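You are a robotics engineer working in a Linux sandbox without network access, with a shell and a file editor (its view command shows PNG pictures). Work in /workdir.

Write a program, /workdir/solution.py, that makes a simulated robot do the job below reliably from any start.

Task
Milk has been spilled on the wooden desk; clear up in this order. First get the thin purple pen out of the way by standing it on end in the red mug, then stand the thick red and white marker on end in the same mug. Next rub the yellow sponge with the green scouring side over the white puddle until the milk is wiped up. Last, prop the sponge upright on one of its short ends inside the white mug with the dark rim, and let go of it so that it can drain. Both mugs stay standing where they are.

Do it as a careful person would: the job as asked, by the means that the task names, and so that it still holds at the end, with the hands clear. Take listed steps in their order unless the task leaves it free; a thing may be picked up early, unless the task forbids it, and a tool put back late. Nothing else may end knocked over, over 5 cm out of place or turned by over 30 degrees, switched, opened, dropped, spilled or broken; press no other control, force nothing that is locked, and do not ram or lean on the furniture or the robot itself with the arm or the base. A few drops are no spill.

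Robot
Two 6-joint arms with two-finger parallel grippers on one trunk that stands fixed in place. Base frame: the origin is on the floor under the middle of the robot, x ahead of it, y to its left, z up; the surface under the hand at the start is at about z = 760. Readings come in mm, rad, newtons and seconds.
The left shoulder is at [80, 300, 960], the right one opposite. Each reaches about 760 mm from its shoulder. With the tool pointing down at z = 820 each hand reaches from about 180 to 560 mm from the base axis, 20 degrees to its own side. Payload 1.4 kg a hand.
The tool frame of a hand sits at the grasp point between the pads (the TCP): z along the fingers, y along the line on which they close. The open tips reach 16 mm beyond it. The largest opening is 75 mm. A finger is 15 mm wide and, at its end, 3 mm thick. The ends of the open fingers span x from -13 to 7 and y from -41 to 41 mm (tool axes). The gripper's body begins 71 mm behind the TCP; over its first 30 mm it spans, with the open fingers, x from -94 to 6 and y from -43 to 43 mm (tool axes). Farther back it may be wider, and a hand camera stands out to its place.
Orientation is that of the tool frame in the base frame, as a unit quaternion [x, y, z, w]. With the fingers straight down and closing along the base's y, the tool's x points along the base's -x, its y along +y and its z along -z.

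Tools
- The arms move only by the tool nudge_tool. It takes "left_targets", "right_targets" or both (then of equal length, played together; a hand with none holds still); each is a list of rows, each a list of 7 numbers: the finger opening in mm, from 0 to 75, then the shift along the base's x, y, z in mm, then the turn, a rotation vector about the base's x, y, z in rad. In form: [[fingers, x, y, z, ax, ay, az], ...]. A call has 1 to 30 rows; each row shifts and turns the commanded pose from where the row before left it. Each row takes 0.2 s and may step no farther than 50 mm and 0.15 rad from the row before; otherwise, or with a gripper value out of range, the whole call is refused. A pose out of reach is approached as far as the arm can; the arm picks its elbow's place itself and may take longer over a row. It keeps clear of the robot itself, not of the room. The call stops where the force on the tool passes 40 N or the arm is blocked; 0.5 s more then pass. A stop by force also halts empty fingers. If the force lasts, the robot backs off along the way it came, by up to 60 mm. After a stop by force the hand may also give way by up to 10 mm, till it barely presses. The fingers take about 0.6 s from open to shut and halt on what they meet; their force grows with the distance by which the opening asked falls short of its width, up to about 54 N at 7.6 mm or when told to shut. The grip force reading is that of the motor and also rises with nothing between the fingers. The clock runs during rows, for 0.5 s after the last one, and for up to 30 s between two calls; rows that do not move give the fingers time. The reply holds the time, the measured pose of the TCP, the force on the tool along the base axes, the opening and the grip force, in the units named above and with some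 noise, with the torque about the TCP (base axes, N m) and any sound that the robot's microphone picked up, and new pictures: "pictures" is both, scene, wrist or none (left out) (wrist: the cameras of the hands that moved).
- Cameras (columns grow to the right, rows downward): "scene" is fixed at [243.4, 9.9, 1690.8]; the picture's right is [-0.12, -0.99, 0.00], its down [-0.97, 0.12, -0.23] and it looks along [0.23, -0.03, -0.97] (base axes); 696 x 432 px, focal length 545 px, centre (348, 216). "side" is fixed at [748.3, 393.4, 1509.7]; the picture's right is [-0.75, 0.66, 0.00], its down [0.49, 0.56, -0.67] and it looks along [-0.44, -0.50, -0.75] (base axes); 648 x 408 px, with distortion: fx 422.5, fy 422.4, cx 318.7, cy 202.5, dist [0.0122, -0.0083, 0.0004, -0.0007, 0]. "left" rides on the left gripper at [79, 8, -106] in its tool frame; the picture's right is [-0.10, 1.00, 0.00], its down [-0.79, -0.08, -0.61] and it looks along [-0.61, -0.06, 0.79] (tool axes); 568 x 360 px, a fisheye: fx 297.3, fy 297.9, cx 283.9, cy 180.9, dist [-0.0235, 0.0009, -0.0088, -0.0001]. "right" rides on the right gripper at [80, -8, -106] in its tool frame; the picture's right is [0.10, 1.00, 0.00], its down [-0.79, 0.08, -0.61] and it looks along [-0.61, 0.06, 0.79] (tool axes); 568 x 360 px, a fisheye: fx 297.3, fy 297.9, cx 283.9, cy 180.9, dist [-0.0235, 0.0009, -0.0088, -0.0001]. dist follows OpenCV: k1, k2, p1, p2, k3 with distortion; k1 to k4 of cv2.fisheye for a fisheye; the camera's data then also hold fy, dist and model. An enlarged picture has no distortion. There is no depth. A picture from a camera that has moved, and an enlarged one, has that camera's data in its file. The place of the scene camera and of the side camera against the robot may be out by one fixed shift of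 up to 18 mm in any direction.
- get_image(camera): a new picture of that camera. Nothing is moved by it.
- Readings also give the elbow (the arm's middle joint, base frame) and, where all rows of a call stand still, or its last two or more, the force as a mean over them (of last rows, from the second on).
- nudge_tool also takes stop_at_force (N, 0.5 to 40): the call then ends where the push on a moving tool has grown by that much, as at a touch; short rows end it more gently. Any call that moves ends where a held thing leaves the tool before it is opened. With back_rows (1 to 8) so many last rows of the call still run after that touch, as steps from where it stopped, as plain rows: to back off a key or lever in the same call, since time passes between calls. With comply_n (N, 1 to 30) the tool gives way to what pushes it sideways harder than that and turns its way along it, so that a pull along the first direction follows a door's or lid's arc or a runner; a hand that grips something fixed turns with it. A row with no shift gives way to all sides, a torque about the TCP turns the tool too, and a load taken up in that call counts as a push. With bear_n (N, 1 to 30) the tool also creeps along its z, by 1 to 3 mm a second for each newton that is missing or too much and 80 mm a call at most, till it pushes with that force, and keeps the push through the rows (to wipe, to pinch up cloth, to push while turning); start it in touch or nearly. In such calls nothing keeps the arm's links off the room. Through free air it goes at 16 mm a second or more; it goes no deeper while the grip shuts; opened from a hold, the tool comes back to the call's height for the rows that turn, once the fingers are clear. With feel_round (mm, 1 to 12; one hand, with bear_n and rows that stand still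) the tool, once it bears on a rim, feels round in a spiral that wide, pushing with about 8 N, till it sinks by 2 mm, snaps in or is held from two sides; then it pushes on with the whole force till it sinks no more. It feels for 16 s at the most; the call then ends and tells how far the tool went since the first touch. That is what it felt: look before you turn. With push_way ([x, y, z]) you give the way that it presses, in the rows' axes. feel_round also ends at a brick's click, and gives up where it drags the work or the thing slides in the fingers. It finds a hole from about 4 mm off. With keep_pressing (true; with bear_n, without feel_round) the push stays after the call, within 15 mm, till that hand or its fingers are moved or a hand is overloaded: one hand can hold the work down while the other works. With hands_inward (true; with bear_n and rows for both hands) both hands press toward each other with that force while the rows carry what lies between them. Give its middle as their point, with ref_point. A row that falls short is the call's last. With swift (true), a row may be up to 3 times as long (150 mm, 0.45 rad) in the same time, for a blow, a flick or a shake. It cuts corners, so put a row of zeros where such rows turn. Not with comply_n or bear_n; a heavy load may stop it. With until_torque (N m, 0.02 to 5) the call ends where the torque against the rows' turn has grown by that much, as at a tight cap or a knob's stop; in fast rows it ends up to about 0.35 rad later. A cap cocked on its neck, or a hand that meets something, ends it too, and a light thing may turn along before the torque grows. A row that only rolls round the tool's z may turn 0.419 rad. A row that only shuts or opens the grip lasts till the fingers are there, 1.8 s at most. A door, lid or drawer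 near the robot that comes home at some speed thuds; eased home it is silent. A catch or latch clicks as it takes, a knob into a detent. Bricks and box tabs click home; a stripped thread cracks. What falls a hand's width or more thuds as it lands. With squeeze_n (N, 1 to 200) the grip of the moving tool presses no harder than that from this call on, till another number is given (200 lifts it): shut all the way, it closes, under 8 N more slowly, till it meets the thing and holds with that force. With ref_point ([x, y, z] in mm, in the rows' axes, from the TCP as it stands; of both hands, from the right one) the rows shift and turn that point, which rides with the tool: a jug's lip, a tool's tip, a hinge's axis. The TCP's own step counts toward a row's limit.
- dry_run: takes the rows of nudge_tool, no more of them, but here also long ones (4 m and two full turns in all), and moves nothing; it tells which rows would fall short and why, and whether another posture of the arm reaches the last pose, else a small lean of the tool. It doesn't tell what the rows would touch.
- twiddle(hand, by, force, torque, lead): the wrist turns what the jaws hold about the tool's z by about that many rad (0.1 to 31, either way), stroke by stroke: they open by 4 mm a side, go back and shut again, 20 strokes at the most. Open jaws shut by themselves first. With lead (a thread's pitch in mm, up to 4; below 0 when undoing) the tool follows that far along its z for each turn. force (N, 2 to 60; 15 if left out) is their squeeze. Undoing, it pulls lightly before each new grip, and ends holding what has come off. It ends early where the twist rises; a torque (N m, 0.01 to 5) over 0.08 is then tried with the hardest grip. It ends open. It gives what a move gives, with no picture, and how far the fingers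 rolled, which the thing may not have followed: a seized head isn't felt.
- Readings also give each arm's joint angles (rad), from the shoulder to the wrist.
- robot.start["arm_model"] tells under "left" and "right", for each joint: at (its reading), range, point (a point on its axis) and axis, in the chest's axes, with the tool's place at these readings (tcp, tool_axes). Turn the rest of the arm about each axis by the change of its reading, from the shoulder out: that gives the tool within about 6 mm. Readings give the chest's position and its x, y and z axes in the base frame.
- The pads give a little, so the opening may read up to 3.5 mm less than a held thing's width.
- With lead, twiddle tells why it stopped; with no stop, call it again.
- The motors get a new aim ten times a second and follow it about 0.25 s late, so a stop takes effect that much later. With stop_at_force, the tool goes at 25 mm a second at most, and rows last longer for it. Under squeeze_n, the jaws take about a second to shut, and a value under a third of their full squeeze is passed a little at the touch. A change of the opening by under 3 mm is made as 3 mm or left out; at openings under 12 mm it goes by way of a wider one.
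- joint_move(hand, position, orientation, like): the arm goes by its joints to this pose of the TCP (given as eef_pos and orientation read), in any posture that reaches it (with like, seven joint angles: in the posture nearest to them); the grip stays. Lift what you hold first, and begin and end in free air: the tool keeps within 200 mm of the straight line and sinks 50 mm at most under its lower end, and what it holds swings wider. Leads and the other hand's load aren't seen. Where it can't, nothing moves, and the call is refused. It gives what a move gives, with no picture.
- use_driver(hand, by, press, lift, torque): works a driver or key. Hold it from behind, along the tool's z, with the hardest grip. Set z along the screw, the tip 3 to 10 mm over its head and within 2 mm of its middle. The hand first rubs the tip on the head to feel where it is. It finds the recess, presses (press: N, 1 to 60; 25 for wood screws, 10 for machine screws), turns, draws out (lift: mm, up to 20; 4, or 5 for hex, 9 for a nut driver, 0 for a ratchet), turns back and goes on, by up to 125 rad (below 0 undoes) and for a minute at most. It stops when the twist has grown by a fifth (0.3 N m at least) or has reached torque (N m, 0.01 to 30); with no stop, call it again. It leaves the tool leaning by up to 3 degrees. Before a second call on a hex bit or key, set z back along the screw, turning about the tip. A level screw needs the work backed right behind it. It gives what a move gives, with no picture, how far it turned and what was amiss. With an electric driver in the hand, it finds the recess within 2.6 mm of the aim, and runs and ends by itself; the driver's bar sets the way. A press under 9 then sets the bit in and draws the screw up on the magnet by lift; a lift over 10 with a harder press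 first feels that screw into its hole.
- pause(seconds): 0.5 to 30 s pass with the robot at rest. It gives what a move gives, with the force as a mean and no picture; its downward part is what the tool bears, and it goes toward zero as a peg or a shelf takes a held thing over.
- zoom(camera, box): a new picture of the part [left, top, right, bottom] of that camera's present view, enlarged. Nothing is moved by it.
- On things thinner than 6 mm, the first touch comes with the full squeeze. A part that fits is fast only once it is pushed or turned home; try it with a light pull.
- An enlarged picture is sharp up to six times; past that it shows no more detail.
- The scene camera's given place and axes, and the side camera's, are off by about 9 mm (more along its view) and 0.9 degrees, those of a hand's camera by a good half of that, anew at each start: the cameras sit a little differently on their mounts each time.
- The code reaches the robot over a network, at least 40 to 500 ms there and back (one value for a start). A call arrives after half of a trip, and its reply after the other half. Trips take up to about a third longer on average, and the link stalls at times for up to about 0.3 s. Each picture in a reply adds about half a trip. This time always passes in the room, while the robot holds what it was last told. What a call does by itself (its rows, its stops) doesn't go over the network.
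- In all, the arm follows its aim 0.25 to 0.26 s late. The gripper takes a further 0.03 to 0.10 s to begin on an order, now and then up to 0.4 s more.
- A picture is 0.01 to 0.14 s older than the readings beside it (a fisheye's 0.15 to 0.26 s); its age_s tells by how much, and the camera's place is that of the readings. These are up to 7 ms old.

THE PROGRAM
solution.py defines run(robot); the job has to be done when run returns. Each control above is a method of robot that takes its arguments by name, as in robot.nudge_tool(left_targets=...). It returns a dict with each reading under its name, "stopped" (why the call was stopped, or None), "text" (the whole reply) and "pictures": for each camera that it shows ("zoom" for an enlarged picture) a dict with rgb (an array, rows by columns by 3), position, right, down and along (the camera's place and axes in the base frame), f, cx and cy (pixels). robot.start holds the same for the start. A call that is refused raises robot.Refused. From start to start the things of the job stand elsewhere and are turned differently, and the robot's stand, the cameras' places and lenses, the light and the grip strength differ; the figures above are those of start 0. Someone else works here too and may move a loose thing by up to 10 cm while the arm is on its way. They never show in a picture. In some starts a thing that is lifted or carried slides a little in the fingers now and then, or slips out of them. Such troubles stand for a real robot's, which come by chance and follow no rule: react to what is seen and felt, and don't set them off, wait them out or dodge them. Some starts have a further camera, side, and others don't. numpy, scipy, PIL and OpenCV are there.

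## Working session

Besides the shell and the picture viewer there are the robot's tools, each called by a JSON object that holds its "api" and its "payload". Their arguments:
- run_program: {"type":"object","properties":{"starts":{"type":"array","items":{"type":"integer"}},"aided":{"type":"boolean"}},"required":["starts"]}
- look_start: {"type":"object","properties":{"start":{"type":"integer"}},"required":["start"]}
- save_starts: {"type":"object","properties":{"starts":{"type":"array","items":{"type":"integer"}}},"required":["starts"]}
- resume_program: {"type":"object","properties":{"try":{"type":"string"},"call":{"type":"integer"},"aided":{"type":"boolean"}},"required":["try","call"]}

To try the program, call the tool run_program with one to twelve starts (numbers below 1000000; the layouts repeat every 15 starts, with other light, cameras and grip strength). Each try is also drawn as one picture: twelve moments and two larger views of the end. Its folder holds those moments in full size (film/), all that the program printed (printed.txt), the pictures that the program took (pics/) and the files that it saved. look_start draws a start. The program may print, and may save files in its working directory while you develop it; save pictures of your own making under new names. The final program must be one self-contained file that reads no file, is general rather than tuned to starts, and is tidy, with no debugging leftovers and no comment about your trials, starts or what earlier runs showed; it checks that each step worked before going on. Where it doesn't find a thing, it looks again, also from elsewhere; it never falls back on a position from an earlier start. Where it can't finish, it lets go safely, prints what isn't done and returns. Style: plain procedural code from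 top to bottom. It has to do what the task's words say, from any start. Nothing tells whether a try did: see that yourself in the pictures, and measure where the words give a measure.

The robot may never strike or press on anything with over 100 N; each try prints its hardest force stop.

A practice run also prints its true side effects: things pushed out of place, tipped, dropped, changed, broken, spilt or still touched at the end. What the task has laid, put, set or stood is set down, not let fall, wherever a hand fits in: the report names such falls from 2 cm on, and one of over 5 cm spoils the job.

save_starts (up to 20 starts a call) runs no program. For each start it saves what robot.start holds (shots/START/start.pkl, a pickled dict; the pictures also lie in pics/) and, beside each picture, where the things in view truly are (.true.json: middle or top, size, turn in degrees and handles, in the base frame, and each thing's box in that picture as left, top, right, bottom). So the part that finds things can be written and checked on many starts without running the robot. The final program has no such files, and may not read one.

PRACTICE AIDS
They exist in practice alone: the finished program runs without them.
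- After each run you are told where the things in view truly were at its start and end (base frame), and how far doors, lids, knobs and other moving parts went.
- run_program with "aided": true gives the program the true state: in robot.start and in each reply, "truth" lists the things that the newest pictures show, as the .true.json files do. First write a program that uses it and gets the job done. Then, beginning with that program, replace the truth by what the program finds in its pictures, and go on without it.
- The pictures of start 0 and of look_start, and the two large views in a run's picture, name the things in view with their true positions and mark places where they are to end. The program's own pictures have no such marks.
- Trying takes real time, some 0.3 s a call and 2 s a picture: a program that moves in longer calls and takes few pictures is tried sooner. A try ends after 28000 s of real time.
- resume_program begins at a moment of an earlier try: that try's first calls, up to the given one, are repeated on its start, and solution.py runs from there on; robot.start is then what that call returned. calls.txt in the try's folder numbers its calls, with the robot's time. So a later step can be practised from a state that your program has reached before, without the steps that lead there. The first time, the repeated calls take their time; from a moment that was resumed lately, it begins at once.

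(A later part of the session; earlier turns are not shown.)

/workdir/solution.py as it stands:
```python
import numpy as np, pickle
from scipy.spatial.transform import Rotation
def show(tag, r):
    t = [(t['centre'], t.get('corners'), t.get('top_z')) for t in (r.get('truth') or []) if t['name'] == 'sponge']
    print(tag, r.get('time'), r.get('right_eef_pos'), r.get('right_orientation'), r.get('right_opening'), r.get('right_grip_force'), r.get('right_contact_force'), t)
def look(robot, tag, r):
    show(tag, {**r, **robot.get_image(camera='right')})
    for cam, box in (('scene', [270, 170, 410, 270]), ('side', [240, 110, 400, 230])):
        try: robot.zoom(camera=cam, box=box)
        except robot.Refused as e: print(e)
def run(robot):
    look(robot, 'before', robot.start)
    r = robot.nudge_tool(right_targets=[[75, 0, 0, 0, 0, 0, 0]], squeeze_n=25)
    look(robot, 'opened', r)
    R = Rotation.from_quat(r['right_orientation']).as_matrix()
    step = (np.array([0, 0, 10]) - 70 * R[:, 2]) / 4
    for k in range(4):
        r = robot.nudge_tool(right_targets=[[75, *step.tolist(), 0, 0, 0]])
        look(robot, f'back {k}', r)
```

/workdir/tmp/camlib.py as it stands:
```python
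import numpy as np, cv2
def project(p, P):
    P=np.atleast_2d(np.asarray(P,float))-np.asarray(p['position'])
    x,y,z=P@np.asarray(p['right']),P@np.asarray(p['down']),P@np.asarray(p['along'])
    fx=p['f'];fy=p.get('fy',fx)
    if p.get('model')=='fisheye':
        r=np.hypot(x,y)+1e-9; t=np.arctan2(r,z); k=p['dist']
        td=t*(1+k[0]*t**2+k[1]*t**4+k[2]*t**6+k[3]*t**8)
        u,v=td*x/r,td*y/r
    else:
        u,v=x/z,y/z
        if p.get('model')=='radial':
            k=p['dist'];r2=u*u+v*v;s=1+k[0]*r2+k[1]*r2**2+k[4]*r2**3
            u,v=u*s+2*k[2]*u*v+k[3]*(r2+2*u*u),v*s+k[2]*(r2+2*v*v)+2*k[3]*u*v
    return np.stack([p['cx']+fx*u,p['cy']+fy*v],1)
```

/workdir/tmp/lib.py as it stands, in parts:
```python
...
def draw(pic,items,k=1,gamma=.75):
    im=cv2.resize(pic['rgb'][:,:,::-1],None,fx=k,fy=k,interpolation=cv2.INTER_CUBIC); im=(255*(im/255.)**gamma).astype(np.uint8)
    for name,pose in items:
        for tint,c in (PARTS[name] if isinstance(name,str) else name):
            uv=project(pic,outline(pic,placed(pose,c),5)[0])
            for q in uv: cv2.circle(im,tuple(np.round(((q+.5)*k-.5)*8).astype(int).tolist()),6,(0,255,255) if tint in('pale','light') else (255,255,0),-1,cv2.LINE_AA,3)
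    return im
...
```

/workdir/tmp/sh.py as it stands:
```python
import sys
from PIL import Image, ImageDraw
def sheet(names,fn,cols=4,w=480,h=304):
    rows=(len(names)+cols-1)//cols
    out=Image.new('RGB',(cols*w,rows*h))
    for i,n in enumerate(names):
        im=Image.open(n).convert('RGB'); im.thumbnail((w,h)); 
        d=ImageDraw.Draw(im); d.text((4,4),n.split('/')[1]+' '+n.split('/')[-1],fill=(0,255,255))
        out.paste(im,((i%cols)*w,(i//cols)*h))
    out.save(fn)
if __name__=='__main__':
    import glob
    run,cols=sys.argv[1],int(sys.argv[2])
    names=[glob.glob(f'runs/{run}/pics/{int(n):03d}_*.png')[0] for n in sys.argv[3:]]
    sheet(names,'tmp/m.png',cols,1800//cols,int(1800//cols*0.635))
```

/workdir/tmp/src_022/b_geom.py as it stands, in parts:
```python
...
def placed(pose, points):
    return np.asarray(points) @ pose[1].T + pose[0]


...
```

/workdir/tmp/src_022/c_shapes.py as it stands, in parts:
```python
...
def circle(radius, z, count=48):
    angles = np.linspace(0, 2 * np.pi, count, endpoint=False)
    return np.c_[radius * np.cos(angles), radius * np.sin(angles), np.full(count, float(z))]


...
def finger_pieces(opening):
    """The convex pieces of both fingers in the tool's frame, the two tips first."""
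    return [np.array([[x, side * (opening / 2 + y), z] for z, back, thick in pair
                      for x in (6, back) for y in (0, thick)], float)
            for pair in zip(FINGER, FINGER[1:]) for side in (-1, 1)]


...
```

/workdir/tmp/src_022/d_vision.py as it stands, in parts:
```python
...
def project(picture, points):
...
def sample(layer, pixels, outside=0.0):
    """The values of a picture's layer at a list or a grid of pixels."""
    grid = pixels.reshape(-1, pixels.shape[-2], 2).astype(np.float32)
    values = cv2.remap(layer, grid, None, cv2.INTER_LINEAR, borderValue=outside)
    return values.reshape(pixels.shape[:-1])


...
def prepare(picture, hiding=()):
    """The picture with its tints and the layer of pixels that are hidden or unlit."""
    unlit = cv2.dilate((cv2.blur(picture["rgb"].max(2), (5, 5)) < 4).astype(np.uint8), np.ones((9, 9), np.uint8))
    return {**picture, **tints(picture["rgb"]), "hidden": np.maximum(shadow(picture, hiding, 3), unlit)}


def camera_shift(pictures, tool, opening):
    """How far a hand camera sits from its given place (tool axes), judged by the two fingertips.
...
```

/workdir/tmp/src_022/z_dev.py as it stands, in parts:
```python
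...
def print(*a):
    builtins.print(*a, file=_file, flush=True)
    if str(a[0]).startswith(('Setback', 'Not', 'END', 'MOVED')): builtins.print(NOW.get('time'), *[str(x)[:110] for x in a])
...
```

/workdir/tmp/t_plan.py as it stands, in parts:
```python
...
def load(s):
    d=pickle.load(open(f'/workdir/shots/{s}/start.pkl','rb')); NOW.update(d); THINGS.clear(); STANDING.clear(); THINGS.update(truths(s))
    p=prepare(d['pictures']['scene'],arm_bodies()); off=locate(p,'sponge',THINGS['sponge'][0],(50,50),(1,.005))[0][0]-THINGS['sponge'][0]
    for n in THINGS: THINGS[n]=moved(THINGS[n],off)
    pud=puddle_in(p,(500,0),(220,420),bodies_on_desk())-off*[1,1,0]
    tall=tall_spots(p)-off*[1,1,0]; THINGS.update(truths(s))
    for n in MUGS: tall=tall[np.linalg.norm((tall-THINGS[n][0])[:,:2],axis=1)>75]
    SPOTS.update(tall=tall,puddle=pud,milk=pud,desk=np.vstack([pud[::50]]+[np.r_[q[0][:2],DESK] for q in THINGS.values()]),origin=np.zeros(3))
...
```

{"api": "resume_program", "payload": {"try": "023_start219", "call": 154, "aided": true}}

```text
start 219: the program ran to its end; ended at 203 s after 23 calls; force stops 0; side effects: none; picture: runs/025_start219/film.png
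truly, at the start (base frame, mm): pen middle [515.0, 43.0, 765.0], turned 3.0 degrees; mug middle [548.0, 120.0, 807.0], turned 0.0 degrees; marker pen middle [438.0, 250.0, 769.0], turned 134.0 degrees; sponge middle [540.0, -60.0, 776.0]; enamel mug middle [542.0, -180.0, 800.0], turned -170.0 degrees; dust cloth middle [487.0, -396.0, 761.0], its own corners [[383.0, -496.0, 761.0], [581.0, -500.0, 762.0], [585.0, -302.0, 762.0], [391.0, -297.0, 762.0]], 100% lying open; step six button middle [563.0, 316.0, 800.0], slid to -0.0 (shut 0.0, open 3.0); step seven button middle [563.0, 280.0, 800.0], slid to -0.0 (shut 0.0, open 3.0); step five button middle [563.0, 352.0, 800.0], slid to -0.0 (shut 0.0, open 3.0); step eight button middle [563.0, 244.0, 800.0], slid to -0.0 (shut 0.0, open 3.0); step four button middle [563.0, 388.0, 800.0], slid to -0.0 (shut 0.0, open 3.0); step three button middle [563.0, 424.0, 800.0], slid to -0.0 (shut 0.0, open 3.0); tap tempo button middle [619.0, 370.0, 808.0], slid to -0.0 (shut 0.0, open 3.0); step two button middle [563.0, 460.0, 800.0], slid to -0.0 (shut 0.0, open 3.0); pattern clear button middle [619.0, 420.0, 808.0], slid to -0.0 (shut 0.0, open 3.0); drum machine middle [625.0, 370.0, 790.0], turned -90.0 degrees
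truly, at the end (base frame, mm): pen middle [509.0, 122.0, 829.0], turned -11.0 degrees; mug middle [548.0, 120.0, 807.0], turned 0.0 degrees; marker pen middle [519.0, 113.0, 830.0], turned -164.0 degrees; sponge middle [414.0, 20.0, 776.0]; enamel mug middle [542.0, -180.0, 800.0], turned -170.0 degrees; step eight button middle [563.0, 244.0, 800.0], slid to -0.0 (shut 0.0, open 3.0); cassette rewind button middle [665.0, 15.0, 824.0], slid to -0.0 (shut 0.0, open 3.0); cassette deck switch middle [671.0, 85.0, 833.0], turned to 0.0 degrees (shut 0.0, open 36.0); step seven button middle [563.0, 280.0, 800.0], slid to -0.0 (shut 0.0, open 3.0); cassette play button middle [665.0, -23.0, 824.0], slid to -0.0 (shut 0.0, open 3.0); cassette stop button middle [665.0, -61.0, 824.0], slid to -0.0 (shut 0.0, open 3.0); step five button middle [563.0, 352.0, 800.0], slid to -0.0 (shut 0.0, open 3.0); step six button middle [563.0, 316.0, 800.0], slid to -0.0 (shut 0.0, open 3.0); step four button middle [563.0, 388.0, 800.0], slid to -0.0 (shut 0.0, open 3.0); cassette record button middle [665.0, -99.0, 824.0], slid to -0.0 (shut 0.0, open 3.0); step three button middle [563.0, 424.0, 800.0], slid to -0.0 (shut 0.0, open 3.0)
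truly, parts that move: step six button slides from 0 (shut) to 3 (open) mm: -0 at the start, -0 to -0 on the way, -0 at the end; step seven button slides from 0 (shut) to 3 (open) mm: -0 at the start, -0 to -0 on the way, -0 at the end; step five button slides from 0 (shut) to 3 (open) mm: -0 at the start, -0 to -0 on the way, -0 at the end; step eight button slides from 0 (shut) to 3 (open) mm: -0 at the start, -0 to -0 on the way, -0 at the end; step four button slides from 0 (shut) to 3 (open) mm: -0 at the start, -0 to -0 on the way, -0 at the end; step three button slides from 0 (shut) to 3 (open) mm: -0 at the start, -0 to -0 on the way, -0 at the end; tap tempo button slides from 0 (shut) to 3 (open) mm: -0 at the start, -0 to -0 on the way, -0 at the end; step two button slides from 0 (shut) to 3 (open) mm: -0 at the start, -0 to -0 on the way, -0 at the end
before 195.3 [412.5, 62.3, 780.9] [-0.147, 0.959, -0.003, 0.243] 43.0 7.3 [-2.5, -2.9, 2.9] [([419.0, 60.0, 776.0], [[453.0, 102.0, 789.0], [369.0, 77.0, 763.0], [387.0, 17.0, 764.0], [470.0, 43.0, 764.0]], 793.0)]
opened 197.2 [415.1, 52.1, 784.1] [-0.146, 0.959, -0.021, 0.242] 74.9 0.1 [0.0, -2.0, 2.0] [([422.0, 53.0, 776.0], [[456.0, 95.0, 763.0], [370.0, 68.0, 763.0], [388.0, 11.0, 789.0], [474.0, 38.0, 789.0]], 792.0)]
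back 0 198.7 [404.0, 54.7, 784.1] [-0.148, 0.96, -0.017, 0.237] 75.1 0.2 [0.1, -0.7, -1.1] [([422.0, 53.0, 776.0], [[456.0, 95.0, 789.0], [370.0, 68.0, 789.0], [388.0, 11.0, 789.0], [474.0, 38.0, 789.0]], 792.0)]
back 1 200.0 [396.8, 57.0, 805.4] [-0.149, 0.959, -0.012, 0.239] 75.1 0.0 [4.3, 4.1, -1.5] [([420.0, 53.0, 780.0], [[454.0, 97.0, 788.0], [368.0, 70.0, 788.0], [387.0, 9.0, 772.0], [472.0, 36.0, 772.0]], 800.0)]
back 2 201.3 [387.0, 56.2, 820.9] [-0.149, 0.96, -0.012, 0.236] 75.1 0.0 [3.2, 2.8, -2.7] [([413.0, 47.0, 788.0], [[448.0, 90.0, 787.0], [362.0, 67.0, 786.0], [378.0, 4.0, 789.0], [465.0, 27.0, 791.0]], 816.0)]
back 3 202.6 [377.3, 55.3, 838.5] [-0.151, 0.961, -0.012, 0.232] 75.1 0.1 [1.7, 0.3, -1.9] [([409.0, 39.0, 801.0], [[451.0, 73.0, 791.0], [362.0, 67.0, 790.0], [366.0, 5.0, 810.0], [456.0, 12.0, 811.0]], 833.0)]
```

```bash
cd /workdir; ls runs/025_start219/pics | grep png | tr '\n' ' '; python3 - <<'E'
import sys,glob; sys.path.insert(0,'tmp')
from sh import sheet
p=sorted(glob.glob('runs/025_start219/pics/*.png'))
p=[n for n in p if '/000_' not in n][-18:]
sheet(p,'tmp/m.png',3,540,340)
E
```

```text
183_right.png 184_zoom.png 185_zoom.png 187_right.png 188_zoom.png 189_zoom.png 191_right.png 192_zoom.png 193_zoom.png 195_right.png 196_zoom.png 197_zoom.png 199_right.png 200_zoom.png 201_zoom.png 203_right.png 204_zoom.png 205_zoom.png 
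```

View /workdir/tmp/m.png

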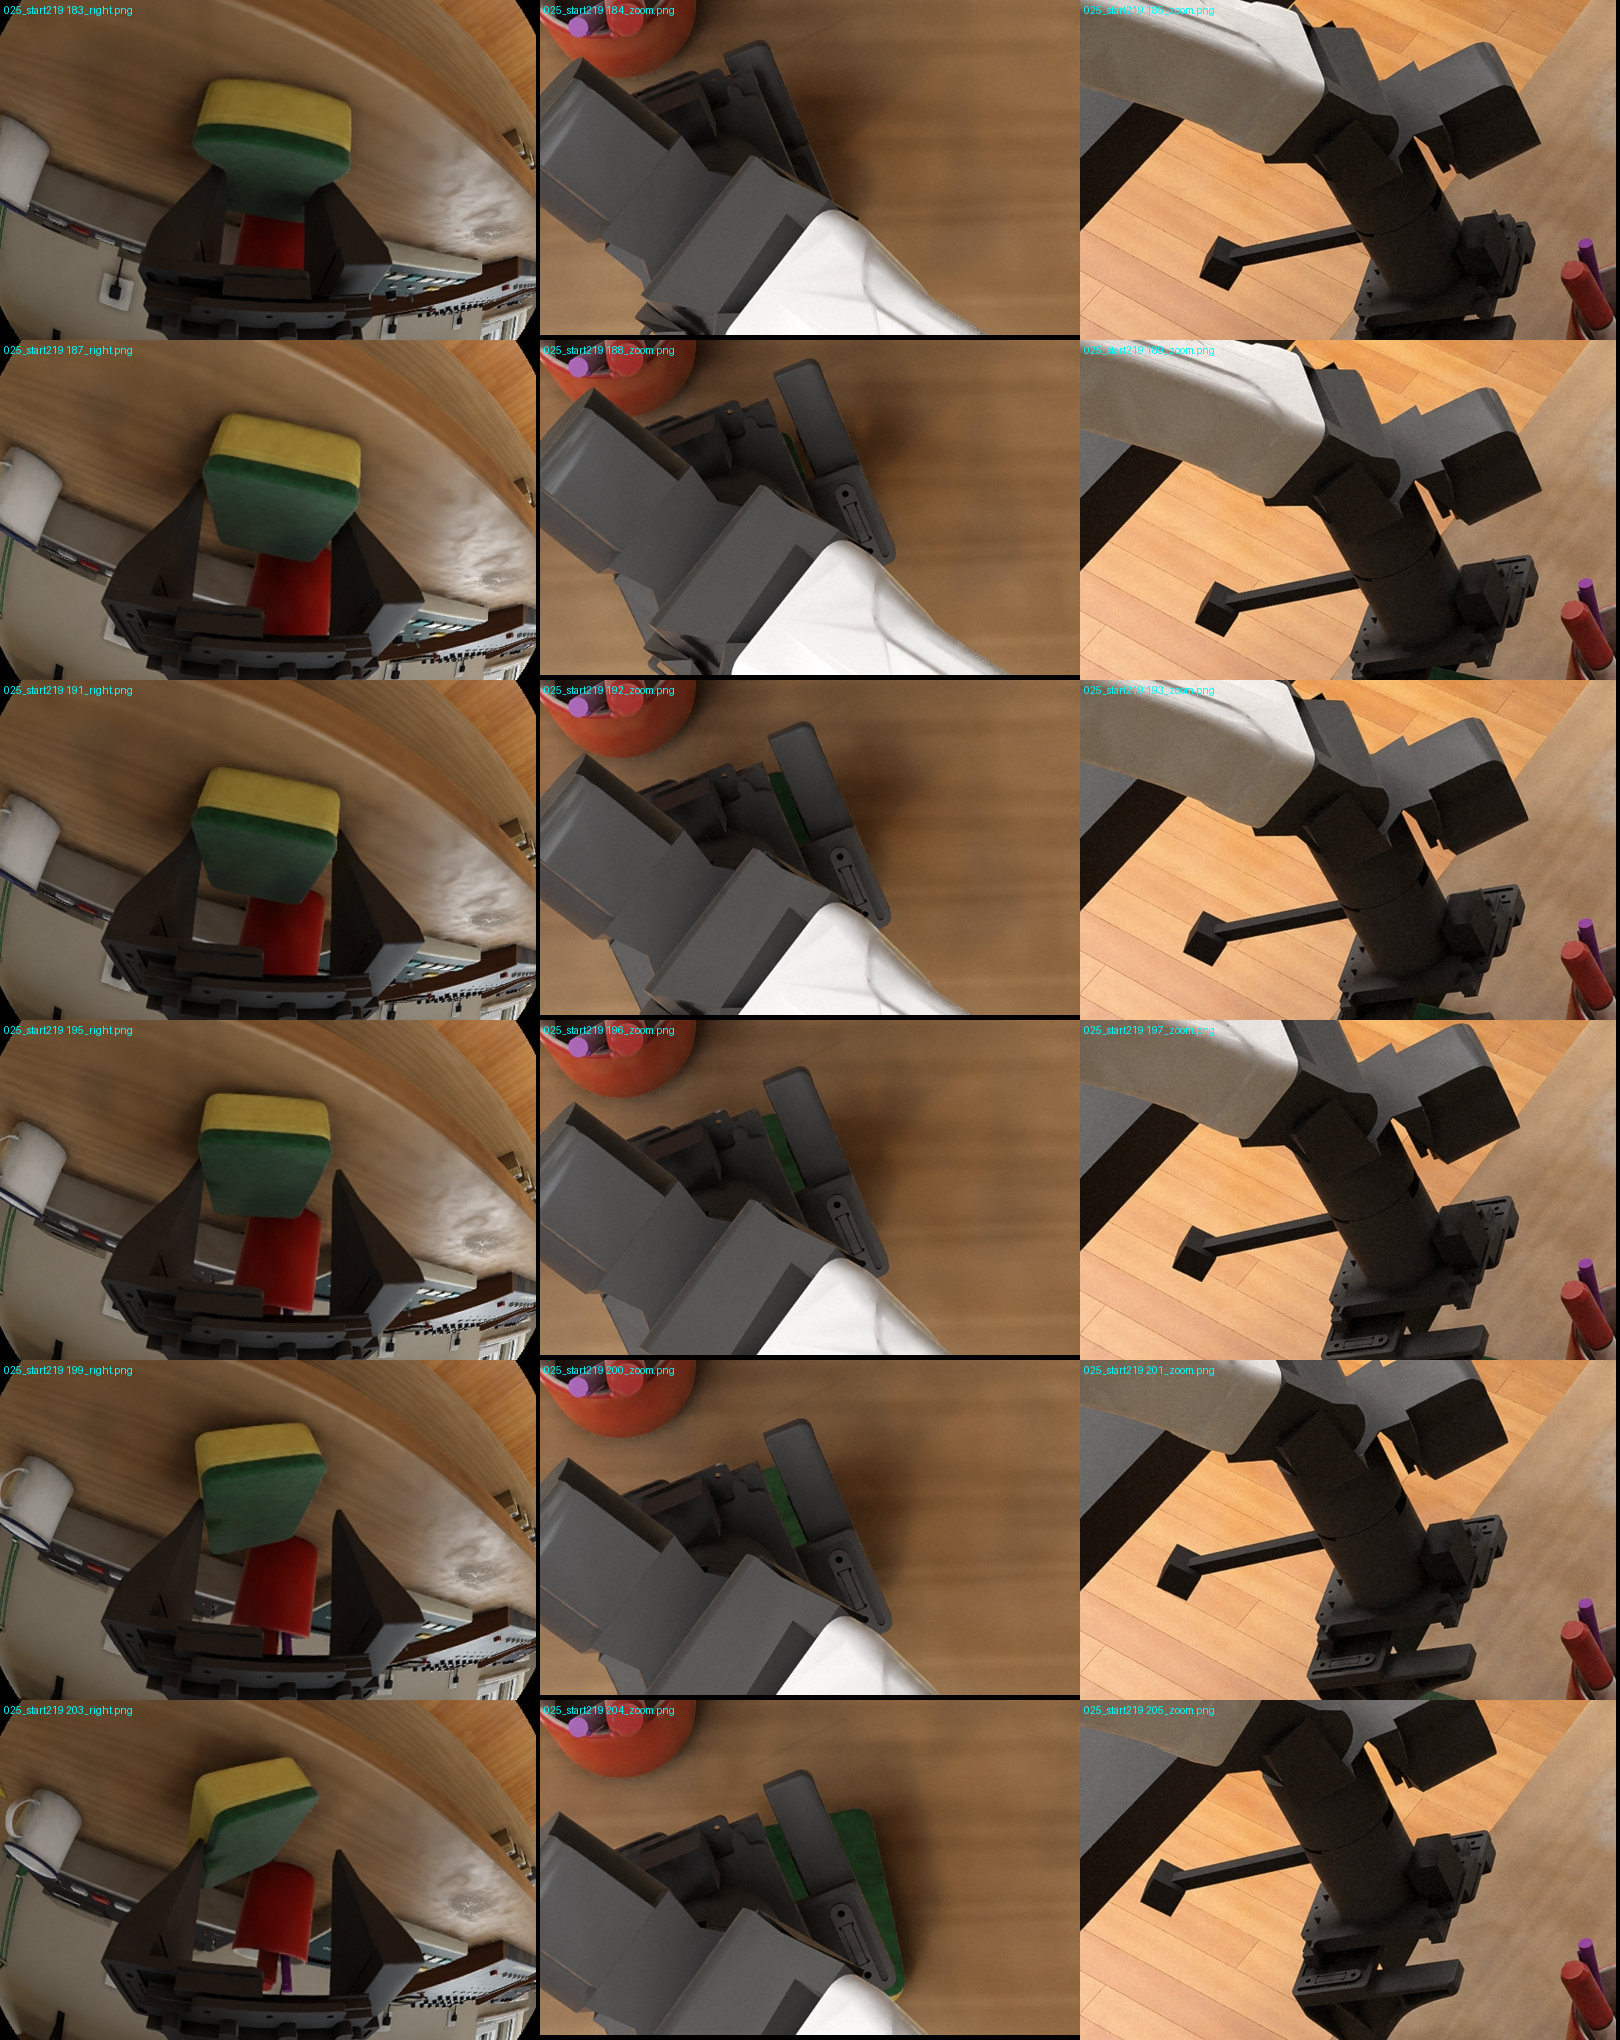

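```bash
cd /workdir; cp tmp/final_022.py solution.py; grep -c "hangs" runs/*/log.txt 2>/dev/null | awk -F: '{s+=$2} END {print "checks",s}'; grep -H "hangs True" runs/*/log.txt; cat tmp/lib.py | head -60; cat tmp/ov.py | head -60
```

```text
checks 137
runs/018_start46/log.txt:      hangs True
import glob,pickle,json,sys,os
_src=''.join(open(f).read() for f in sorted(glob.glob('/workdir/src/[a-y]_*.py')))
exec(compile(_src,'solution','exec'))
np.set_printoptions(precision=1,suppress=True,linewidth=170)
def tool_of(r,h): return np.array(r[h+'_eef_pos'],float),Rotation.from_quat(r[h+'_orientation']).as_matrix()
def draw(pic,items,k=1,gamma=.75):
    im=cv2.resize(pic['rgb'][:,:,::-1],None,fx=k,fy=k,interpolation=cv2.INTER_CUBIC); im=(255*(im/255.)**gamma).astype(np.uint8)
    for name,pose in items:
        for tint,c in (PARTS[name] if isinstance(name,str) else name):
            uv=project(pic,outline(pic,placed(pose,c),5)[0])
            for q in uv: cv2.circle(im,tuple(np.round(((q+.5)*k-.5)*8).astype(int).tolist()),6,(0,255,255) if tint in('pale','light') else (255,255,0),-1,cv2.LINE_AA,3)
    return im
def sheet(ims,cols,out='/workdir/tmp/m.png',H=None):
    H=H or max(i.shape[0] for i in ims)
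    ims=[i if i.shape[0]==H else cv2.resize(i,None,fx=H/i.shape[0],fy=H/i.shape[0],interpolation=cv2.INTER_AREA)[:H] for i in ims]
    W=max(i.shape[1] for i in ims); ims=[np.pad(i,((0,H-i.shape[0]),(0,W-i.shape[1]),(0,0))) for i in ims]
    while len(ims)%cols: ims.append(np.zeros_like(ims[0]))
    cv2.imwrite(out,np.vstack([np.hstack(ims[i:i+cols]) for i in range(0,len(ims),cols)]))
def label(im,t):
    im=im.copy(); cv2.putText(im,t,(4,im.shape[0]-6),0,.55,(0,0,0),3); cv2.putText(im,t,(4,im.shape[0]-6),0,.55,(0,255,0),1); return im
NAMES={'pen':'pen','marker':'marker pen','sponge':'sponge','red mug':'mug','white mug':'enamel mug'}
def truths(s):
    seen={}
    for c in ('scene','left','right','side'):
        try: t=json.load(open(f'/workdir/shots/{s}/pics/000_{c}.true.json'))
        except Exception: continue
        for th in t['things']: seen.setdefault(th['name'],th)
    return {n:true_pose(n,seen[m]) for n,m in NAMES.items() if m in seen}
def true_pose(n,th):
    c=np.array(th['centre'],float)
    if n=='sponge':
        k=np.array(th['corners'],float); a,b=k[0]-k[1]+k[3]-k[2],k[1]-k[2]+k[0]-k[3]
        yaw=bearing(a if np.linalg.norm(a)>np.linalg.norm(b) else b)
    else: yaw=np.radians(th['yaw'])
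    if 'mug' in n:
        if 'handles' in th: yaw=bearing(np.array(th['handles'][0])-c)
        c=c-(th['size'][0]-th['size'][1])/2*heading(yaw)
    c[2]=DESK+HEIGHT[n]
    return c,rot(yaw*Z)
import pickle, numpy as np, cv2, json,sys
sys.path.insert(0,'tmp')
from camlib import *
ims=[]
for s in (0,3,5):
    d=pickle.load(open(f'shots/{s}/start.pkl','rb'))
    seen={}
    for c in ('scene','left','right','side'):
        t=json.load(open(f'shots/{s}/pics/000_{c}.true.json'))
        for th in t['things']: seen.setdefault(th['name'],th)
    row=[]
    for c in ('left','right'):
        p=d['pictures'][c]; im=cv2.resize(p['rgb'][:,:,::-1],None,fx=1.5,fy=1.5,interpolation=cv2.INTER_CUBIC)
        for n,th in seen.items():
            pts=th.get('corners') or [th['centre']]
            if n in('pen','marker pen'):
                a=np.radians(th['yaw']);u=np.array([np.cos(a),np.sin(a),0])*th['size'][0]/2
                pts=[th['centre']+u,th['centre']-u]
            for q in project(p,pts): cv2.circle(im,tuple(int(v) for v in q*1.5),2,(0,255,0),-1)
        row.append(im)
    ims.append(np.hstack(row))
cv2.imwrite('tmp/ov.png',np.vstack(ims))
```

```bash
cd /workdir; cat tmp/stress.py | head -80; cat runs/023_start219/pics/184_right.json; ls runs | sed 's/_start.*//' | uniq -c | tr '\n' ';'; nproc; free -g | head -2
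```

```text
import os
os.environ['OMP_NUM_THREADS']=os.environ['OPENBLAS_NUM_THREADS']='1'
from t_plan import *
from multiprocessing import Pool
cv2.setNumThreads(1)
def machines(s):
    for c in ('scene','left','right','side'):
        try: t=json.load(open(f'/workdir/shots/{s}/pics/000_{c}.true.json'))
        except Exception: continue
        for th in t['things']:
            if th['name']=='step six button':
                x,y=th['centre'][:2]; dx,dy=x-563,y-316
                drum=plan_view((625+dx,370+dy),(100,160),DESK+60,10).reshape(-1,3)
                deck=plan_view((735+dx,-70+dy),(115,195),DESK+60,10).reshape(-1,3)
                return balls(np.vstack([drum,deck]),0.1),330+dx
def flat_gap(a,b): return (np.hypot(a[:,:1]-b[:,0],a[:,1:2]-b[:,1])-a[:,3:]-b[:,3]).min()
def choose(name,by_end):
    purpose='stand' if by_end else 'wipe'
    danger,hand,style=best_grip(name,purpose)
    if danger>0.7:
        o=best_grip(name,'shift')
        if o[0]<danger-.2: return o+('mid',)
    return danger,hand,style,purpose
def displace(k):
    s=k%15; rng=np.random.default_rng(k); load(s); mach,front=machines(s)
    name=['pen','marker','sponge','red mug','white mug'][(k//15)%5]
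    for _ in range(200):
        d=rng.uniform(50,100)*heading(rng.uniform(0,6.283)); pose=THINGS[name][0]+d,rot(rng.uniform(-.25,.25)*Z)@THINGS[name][1]
        b=balls_of(name,pose); others=np.vstack([mach]+[balls_of(n,p) for n,p in THINGS.items() if n!=name])
        g=flat_gap(b,others)
        if g>12 and (b[:,0]-b[:,3]).min()>front and flat_gap(b,balls(SPOTS['puddle'],0))>5: break
    THINGS[name]=pose
    return s,name,d,g
def case(k):
    s,name,d,g=displace(k); out={}; t=time.process_time()
    for n in ('pen','marker'):
        out[n]=choose(n,True); rim=THINGS['red mug'][0]
        if n=='pen':
            up=unit(Z+.4*heading(bearing(np.array([60,300*SIDE[out[n][1]],0])-rim))); STANDING[n]=(rim-40*Z+18*up,np.c_[up,X,Y])
        else: STANDING[n]=(rim-20*Z,np.c_[Z,X,Y])
        del THINGS[n]
    out['wipe']=r=choose('sponge',False)
    if r[0]<4:
        h=hold_for('sponge',THINGS['sponge'],r[2]); st=best_stroke(r[1],'sponge',h); out['stroke']=(st[0]/1.5,r[1],r[2],''); del THINGS['sponge']
        AIM[r[1]]=(SPOTS['milk'].mean(0),None); THINGS['sponge']=compose(best_rest(r[1],'sponge',h),h); out['sponge']=choose('sponge',True)
    return k,s,name,d,g,out,time.process_time()-t
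if __name__=='__main__':
    ks=eval(sys.argv[1]); R=Pool(int(os.environ.get('J',4))).map(case,ks,1); bad=0
    for k,s,name,d,g,out,t in R:
        w={n:v for n,v in out.items() if v[0]>float(sys.argv[2]) or v[3]=='mid' or abs(v[2][2])>.25 and n!='stroke'}
        if w: bad+=1; print(k,'layout',s,name,d[:2].round(),'gap',round(g),' | '.join(f'{n} {v[3]} {f(v)} {v[2][3]:.0f}' for n,v in w.items()))
    print(bad,'of',len(R),'cpu',np.mean([r[-1] for r in R]).round(1),max(r[-1] for r in R),'mid',sum(r[5][n][3]=='mid' for r in R for n in ('pen','marker','sponge') if n in r[5]))
{"position": [265.8, 21.8, 897.8], "right": [-0.3592, 0.9235, -0.1345], "down": [0.3625, 0.271, 0.8917], "along": [0.8599, 0.2715, -0.4322], "f": 297.3, "cx": 283.9, "cy": 180.9, "fy": 297.9, "dist": [-0.0235, 0.0009, -0.0088, -0.0001], "model": "fisheye", "age_s": 0.245}      1 002;      1 003;      2 004;      2 005;      1 006;      1 007;      1 008;      1 009;      1 010;      4 011;     12 012;      1 013;     12 014;      1 015;      1 016;     12 017;      4 018;     12 019;      1 020;     12 021;     12 022;     12 023;      1 024;      1 025;2
               total        used        free      shared  buff/cache   available
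Mem:               3           0           3           0           0           3
```

```bash
cd /workdir; cat > tmp/h1.py <<'E'
import sys; sys.path.insert(0,'tmp')
from lib import *
from PIL import Image
def load_pic(f):
    j=json.load(open(f[:-4]+'.json')); p={k:(np.array(v,float) if isinstance(v,list) else v) for k,v in j.items()}
    p['rgb']=np.array(Image.open(f).convert('RGB')); return p
def tool_from(p,hand):
    s=SIDE[hand]
    C=np.array([[-0.10*s,1,0],[-0.79,-0.08*s,-0.61],[-0.61,-0.06*s,0.79]]).T
    u,_,v=np.linalg.svd(C); C=u@v
    R=np.c_[p['right'],p['down'],p['along']]@C.T
    return p['position']-R@[79.5,8*s,-106],R
if __name__=='__main__':
    run='runs/023_start219/pics/'
    p0,p1=load_pic(run+'000_right.png'),load_pic(run+'004_right.png')
    sh=camera_shift([p0,p1],tool_from(p1,'right'),75); print('shift',sh)
    ims=[]
    for f in [run+'184_right.png']+[f'runs/025_start219/pics/{n}_right.png' for n in (187,191,195,199,203)]:
        p=load_pic(f); t=tool_from(p,'right'); p['position']=p['position']+t[1]@sh
        p=prepare(p,[placed(t,x) for x in finger_pieces(75)])
        pts=[placed(t,[[x,s*34.5,z] for x,z in ((2,12),(-4,6),(-10,0))]) for s in (-1,1)]
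        px=project(p,pts); print(f[-14:],t[0],sample(p['foam'],px).round(2).tolist())
        im=draw(p,[([('pale',x) for x in finger_pieces(75)[:2]],t)],2)
        for q in px.reshape(-1,2): cv2.circle(im,tuple(int(v) for v in q*2),3,(0,0,255),-1)
        ims.append(im[100:560,300:860])
    sheet(ims,3)
E
python3 tmp/h1.py
```

```text
shift [ 7.3 -1.5 -6.6]
/184_right.png [379.3  57.5 839.1] [[1.0, 0.0, 0.0], [0.0, 0.0, 0.0]]
/187_right.png [414.8  51.9 784.9] [[0.5699999928474426, 0.0, 0.0], [1.0, 1.0, 1.0]]
/191_right.png [403.3  54.9 784.9] [[1.0, 1.0, 0.4699999988079071], [1.0, 0.949999988079071, 0.0]]
/195_right.png [396.6  57.  805.9] [[1.0, 0.0, 0.0], [0.0, 0.0, 0.0]]
/199_right.png [386.6  56.4 821.3] [[1.0, 0.30000001192092896, 0.0], [0.0, 0.0, 0.0]]
/203_right.png [376.9  55.4 838.8] [[0.8999999761581421, 1.0, 0.7699999809265137], [0.0, 0.0, 0.0]]
```

View /workdir/tmp/m.png

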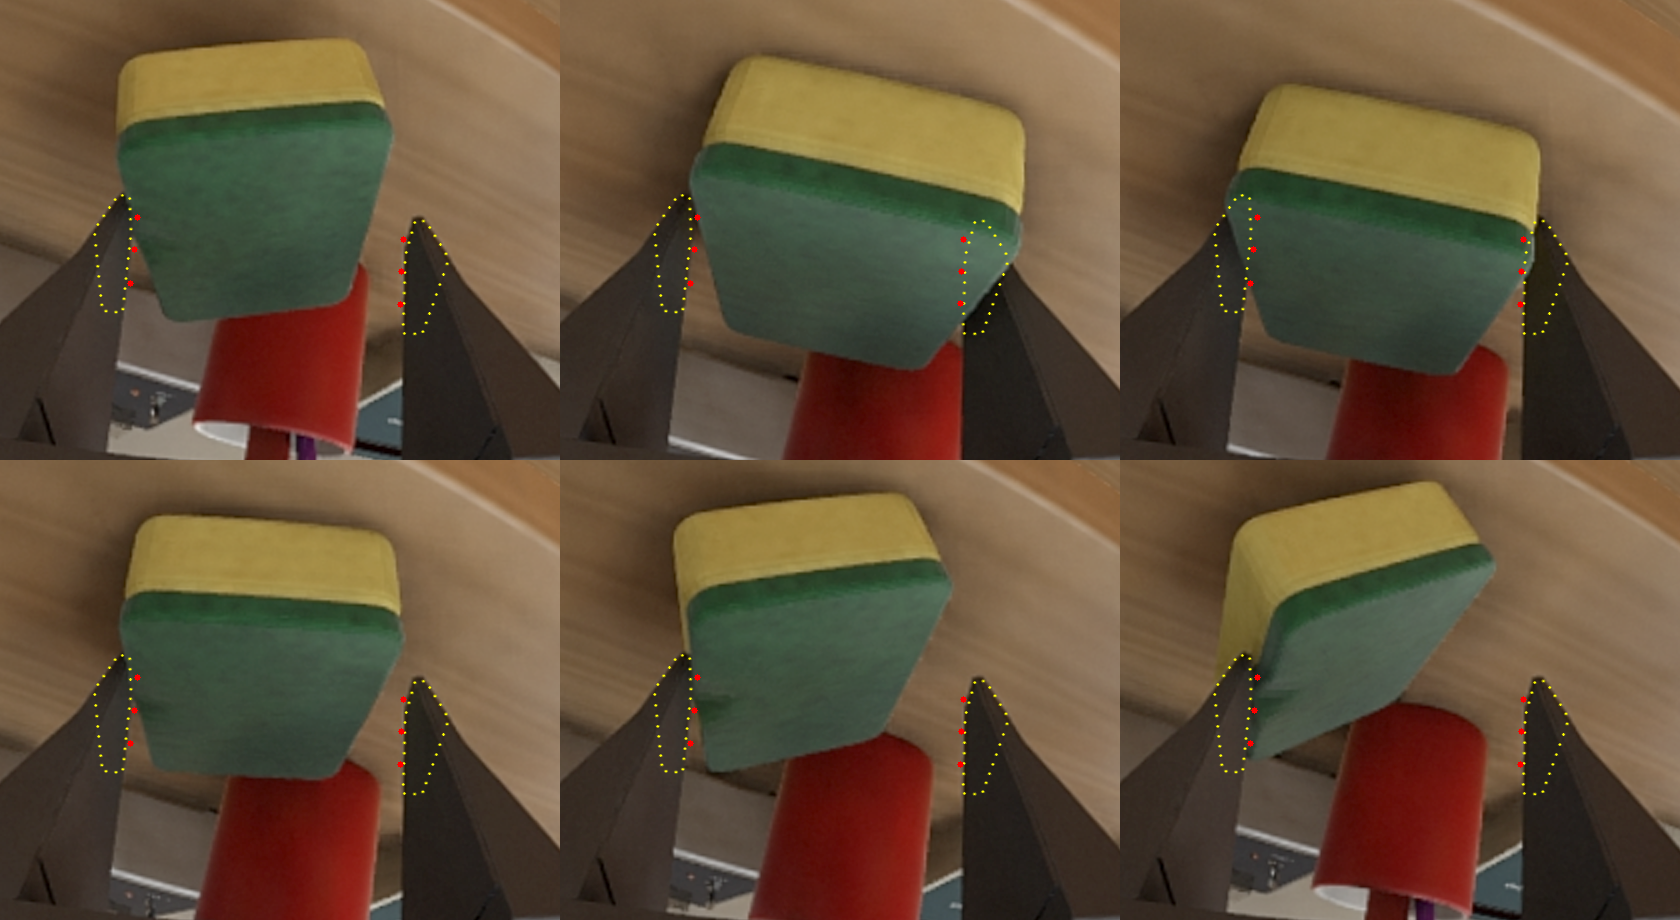

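```bash
cd /workdir; cat > tmp/rel_head.py <<'E'
import numpy as np
from scipy.spatial.transform import Rotation
Z = np.array([0, 0, 1.])
S = {}
def look(robot, tag):
    r = {**S['r'], **robot.get_image(camera='right')}
    t = [(t['centre'], t.get('top_z')) for t in (r.get('truth') or []) if t['name'] == 'sponge']
    print(tag, r.get('time'), r.get('right_eef_pos'), 'rel', ((np.array(r['right_eef_pos']) - t[0][0]) @ S['A']).round(1) if t else None, t)
def move(robot, *legs, o=75, step=18):
    rows = []
    for leg in legs:
        n = int(np.linalg.norm(leg) / step) + 1
        rows += [[o, *(np.array(leg) / n).tolist(), 0, 0, 0]] * n
    S['r'] = robot.nudge_tool(right_targets=rows + [[o, 0, 0, 0, 0, 0, 0]], squeeze_n=25)
def begin(robot):
    S['r'] = robot.start
    R = Rotation.from_quat(robot.start['right_orientation']).as_matrix()
    side = R[:, 1] * [1, 1, 0]; side /= np.linalg.norm(side); fwd = np.cross(side, Z)
    S['A'] = np.c_[fwd, side, Z]
    move(robot, [0, 0, 0])
    return R, fwd, side
E
cat tmp/rel_head.py > solution.py; cat >> solution.py <<'E'
def run(robot):
    R, fwd, side = begin(robot); look(robot, 'opened')
    out = 10 * Z - 70 * R[:, 2]
    move(robot, out); look(robot, 'out')
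    for shake in (8, 14, 0, 0):
        move(robot, -out); look(robot, 'back')
        move(robot, *[shake * k * side for k in (1, -2, 2, -2, 1)], step=50); look(robot, 'shaken')
        move(robot, out); look(robot, 'out')
E
```

```text
(no output)
```

{"api": "resume_program", "payload": {"try": "023_start219", "call": 154, "aided": true}}

```text
start 219: the program ran to its end; ended at 223 s after 28 calls; force stops 0; side effects: none; picture: runs/026_start219/film.png
truly, at the start (base frame, mm): pen middle [515.0, 43.0, 765.0], turned 3.0 degrees; mug middle [548.0, 120.0, 807.0], turned 0.0 degrees; marker pen middle [438.0, 250.0, 769.0], turned 134.0 degrees; sponge middle [540.0, -60.0, 776.0]; enamel mug middle [542.0, -180.0, 800.0], turned -170.0 degrees; dust cloth middle [487.0, -396.0, 761.0], its own corners [[383.0, -496.0, 761.0], [581.0, -500.0, 762.0], [585.0, -302.0, 762.0], [391.0, -297.0, 762.0]], 100% lying open; step six button middle [563.0, 316.0, 800.0], slid to -0.0 (shut 0.0, open 3.0); step seven button middle [563.0, 280.0, 800.0], slid to -0.0 (shut 0.0, open 3.0); step five button middle [563.0, 352.0, 800.0], slid to -0.0 (shut 0.0, open 3.0); step eight button middle [563.0, 244.0, 800.0], slid to -0.0 (shut 0.0, open 3.0); step four button middle [563.0, 388.0, 800.0], slid to -0.0 (shut 0.0, open 3.0); step three button middle [563.0, 424.0, 800.0], slid to -0.0 (shut 0.0, open 3.0); tap tempo button middle [619.0, 370.0, 808.0], slid to -0.0 (shut 0.0, open 3.0); step two button middle [563.0, 460.0, 800.0], slid to -0.0 (shut 0.0, open 3.0); pattern clear button middle [619.0, 420.0, 808.0], slid to -0.0 (shut 0.0, open 3.0); drum machine middle [625.0, 370.0, 790.0], turned -90.0 degrees
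truly, at the end (base frame, mm): pen middle [509.0, 122.0, 829.0], turned -11.0 degrees; mug middle [548.0, 120.0, 807.0], turned 0.0 degrees; marker pen middle [519.0, 113.0, 830.0], turned -164.0 degrees; sponge middle [421.0, 61.0, 776.0]; enamel mug middle [542.0, -180.0, 800.0], turned -170.0 degrees; step eight button middle [563.0, 244.0, 800.0], slid to -0.0 (shut 0.0, open 3.0); cassette rewind button middle [665.0, 15.0, 824.0], slid to -0.0 (shut 0.0, open 3.0); cassette deck switch middle [671.0, 85.0, 833.0], turned to 0.0 degrees (shut 0.0, open 36.0); step seven button middle [563.0, 280.0, 800.0], slid to -0.0 (shut 0.0, open 3.0); cassette play button middle [665.0, -23.0, 824.0], slid to -0.0 (shut 0.0, open 3.0); cassette stop button middle [665.0, -61.0, 824.0], slid to -0.0 (shut 0.0, open 3.0); step five button middle [563.0, 352.0, 800.0], slid to -0.0 (shut 0.0, open 3.0); step six button middle [563.0, 316.0, 800.0], slid to -0.0 (shut 0.0, open 3.0); step four button middle [563.0, 388.0, 800.0], slid to -0.0 (shut 0.0, open 3.0); cassette record button middle [665.0, -99.0, 824.0], slid to -0.0 (shut 0.0, open 3.0); step three button middle [563.0, 424.0, 800.0], slid to -0.0 (shut 0.0, open 3.0)
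truly, parts that move: step six button slides from 0 (shut) to 3 (open) mm: -0 at the start, -0 to -0 on the way, -0 at the end; step seven button slides from 0 (shut) to 3 (open) mm: -0 at the start, -0 to -0 on the way, -0 at the end; step five button slides from 0 (shut) to 3 (open) mm: -0 at the start, -0 to -0 on the way, -0 at the end; step eight button slides from 0 (shut) to 3 (open) mm: -0 at the start, -0 to -0 on the way, -0 at the end; step four button slides from 0 (shut) to 3 (open) mm: -0 at the start, -0 to -0 on the way, -0 at the end; step three button slides from 0 (shut) to 3 (open) mm: -0 at the start, -0 to -0 on the way, -0 at the end; tap tempo button slides from 0 (shut) to 3 (open) mm: -0 at the start, -0 to -0 on the way, -0 at the end; step two button slides from 0 (shut) to 3 (open) mm: -0 at the start, -0 to -0 on the way, -0 at the end
opened 197.0 [415.2, 52.0, 784.1] rel [-6.8  1.   8.1] [([422.0, 53.0, 776.0], 792.0)]
out 198.9 [380.2, 55.2, 837.3] rel [-26.4  19.4  34.3] [([411.0, 44.0, 803.0], 833.0)]
back 200.9 [409.1, 60.2, 782.9] rel [-9.8  5.2  6.9] [([420.0, 58.0, 776.0], 792.0)]
shaken 202.9 [409.1, 60.5, 782.9] rel [-10.7   5.7   6.9] [([421.0, 58.0, 776.0], 792.0)]
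out 204.9 [378.4, 56.4, 837.6] rel [-41.3  10.4  61.6] [([421.0, 58.0, 776.0], 792.0)]
back 206.8 [407.6, 57.5, 783.1] rel [-12.6   1.1   7.1] [([420.0, 60.0, 776.0], 792.0)]
shaken 208.8 [408.6, 58.9, 782.8] rel [-11.2   2.2   6.8] [([420.0, 60.0, 776.0], 792.0)]
out 210.8 [380.2, 55.3, 838.0] rel [-39.5   6.7  62. ] [([420.0, 60.0, 776.0], 792.0)]
back 212.7 [407.9, 61.3, 782.8] rel [-12.5   4.    6.8] [([421.0, 61.0, 776.0], 792.0)]
shaken 214.7 [407.9, 61.3, 782.8] rel [-12.5   4.    6.8] [([421.0, 61.0, 776.0], 792.0)]
out 216.7 [379.2, 54.4, 837.7] rel [-42.    5.4  61.7] [([421.0, 61.0, 776.0], 792.0)]
back 218.6 [407.6, 60.4, 782.8] rel [-13.    3.2   6.8] [([421.0, 61.0, 776.0], 792.0)]
shaken 220.6 [407.6, 60.4, 782.8] rel [-13.    3.2   6.8] [([421.0, 61.0, 776.0], 792.0)]
out 222.6 [379.4, 56.1, 839.3] rel [-41.3   7.   63.3] [([421.0, 61.0, 776.0], 792.0)]
```

```bash
cd /workdir; cp tmp/final_022.py solution.py; for s in 114 324; do ls runs/023_start$s/pics | grep png | tr '\n' ' '; echo; done
```

```text
000_left.png 000_right.png 000_scene.png 000_side.png 003_left.png 004_right.png 006_zoom.png 007_zoom.png 008_zoom.png 009_zoom.png 012_left.png 013_left.png 015_zoom.png 019_left.png 021_left.png 032_left.png 035_left.png 036_left.png 037_zoom.png 040_left.png 042_left.png 047_left.png 053_left.png 057_left.png 060_zoom.png 061_zoom.png 062_zoom.png 065_left.png 066_left.png 067_zoom.png 071_left.png 073_left.png 084_left.png 087_left.png 088_left.png 089_zoom.png 091_left.png 094_left.png 098_left.png 105_left.png 108_left.png 111_left.png 114_zoom.png 115_zoom.png 116_zoom.png 119_right.png 120_right.png 121_zoom.png 124_right.png 127_right.png 129_right.png 131_right.png 133_right.png 137_right.png 139_right.png 140_zoom.png 153_right.png 164_right.png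 168_zoom.png 169_zoom.png 170_zoom.png 171_zoom.png 172_zoom.png 175_left.png 176_left.png 177_zoom.png 180_left.png 182_left.png 184_left.png 187_left.png 190_left.png 192_left.png 193_zoom.png 215_left.png 217_left.png 227_left.png 231_zoom.png 232_zoom.png 233_zoom.png 234_zoom.png 236_right.png 237_right.png 238_zoom.png 242_right.png 244_right.png 246_right.png 248_right.png 252_right.png 255_right.png 256_right.png 257_zoom.png 259_right.png 261_right.png 264_right.png 269_right.png 272_right.png 275_right.png 277_zoom.png 278_zoom.png 279_zoom.png 
000_left.png 000_right.png 000_scene.png 000_side.png 003_left.png 004_right.png 005_zoom.png 006_zoom.png 008_zoom.png 010_left.png 011_left.png 012_zoom.png 015_zoom.png 016_zoom.png 017_zoom.png 020_right.png 021_right.png 022_zoom.png 025_right.png 028_right.png 039_right.png 042_right.png 043_right.png 044_zoom.png 046_right.png 048_right.png 053_right.png 060_right.png 064_right.png 067_zoom.png 068_zoom.png 069_zoom.png 072_left.png 073_left.png 074_zoom.png 077_left.png 080_left.png 092_zoom.png 093_zoom.png 095_zoom.png 097_left.png 098_left.png 099_zoom.png 103_left.png 105_left.png 115_left.png 118_left.png 119_left.png 120_zoom.png 122_left.png 124_left.png 129_left.png 136_left.png 139_left.png 141_zoom.png 142_zoom.png 144_zoom.png 146_right.png 147_right.png 148_zoom.png 151_right.png 154_right.png 156_right.png 158_right.png 161_right.png 164_right.png 165_zoom.png 186_right.png 188_right.png 198_right.png 202_zoom.png 203_zoom.png 204_zoom.png 205_zoom.png 207_right.png 208_right.png 209_zoom.png 213_right.png 215_right.png 217_right.png 219_right.png 223_right.png 226_right.png 227_right.png 228_zoom.png 230_right.png 232_right.png 234_right.png 236_right.png 239_right.png 244_right.png 246_right.png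 249_right.png 251_zoom.png 252_zoom.png 253_zoom.png 
```

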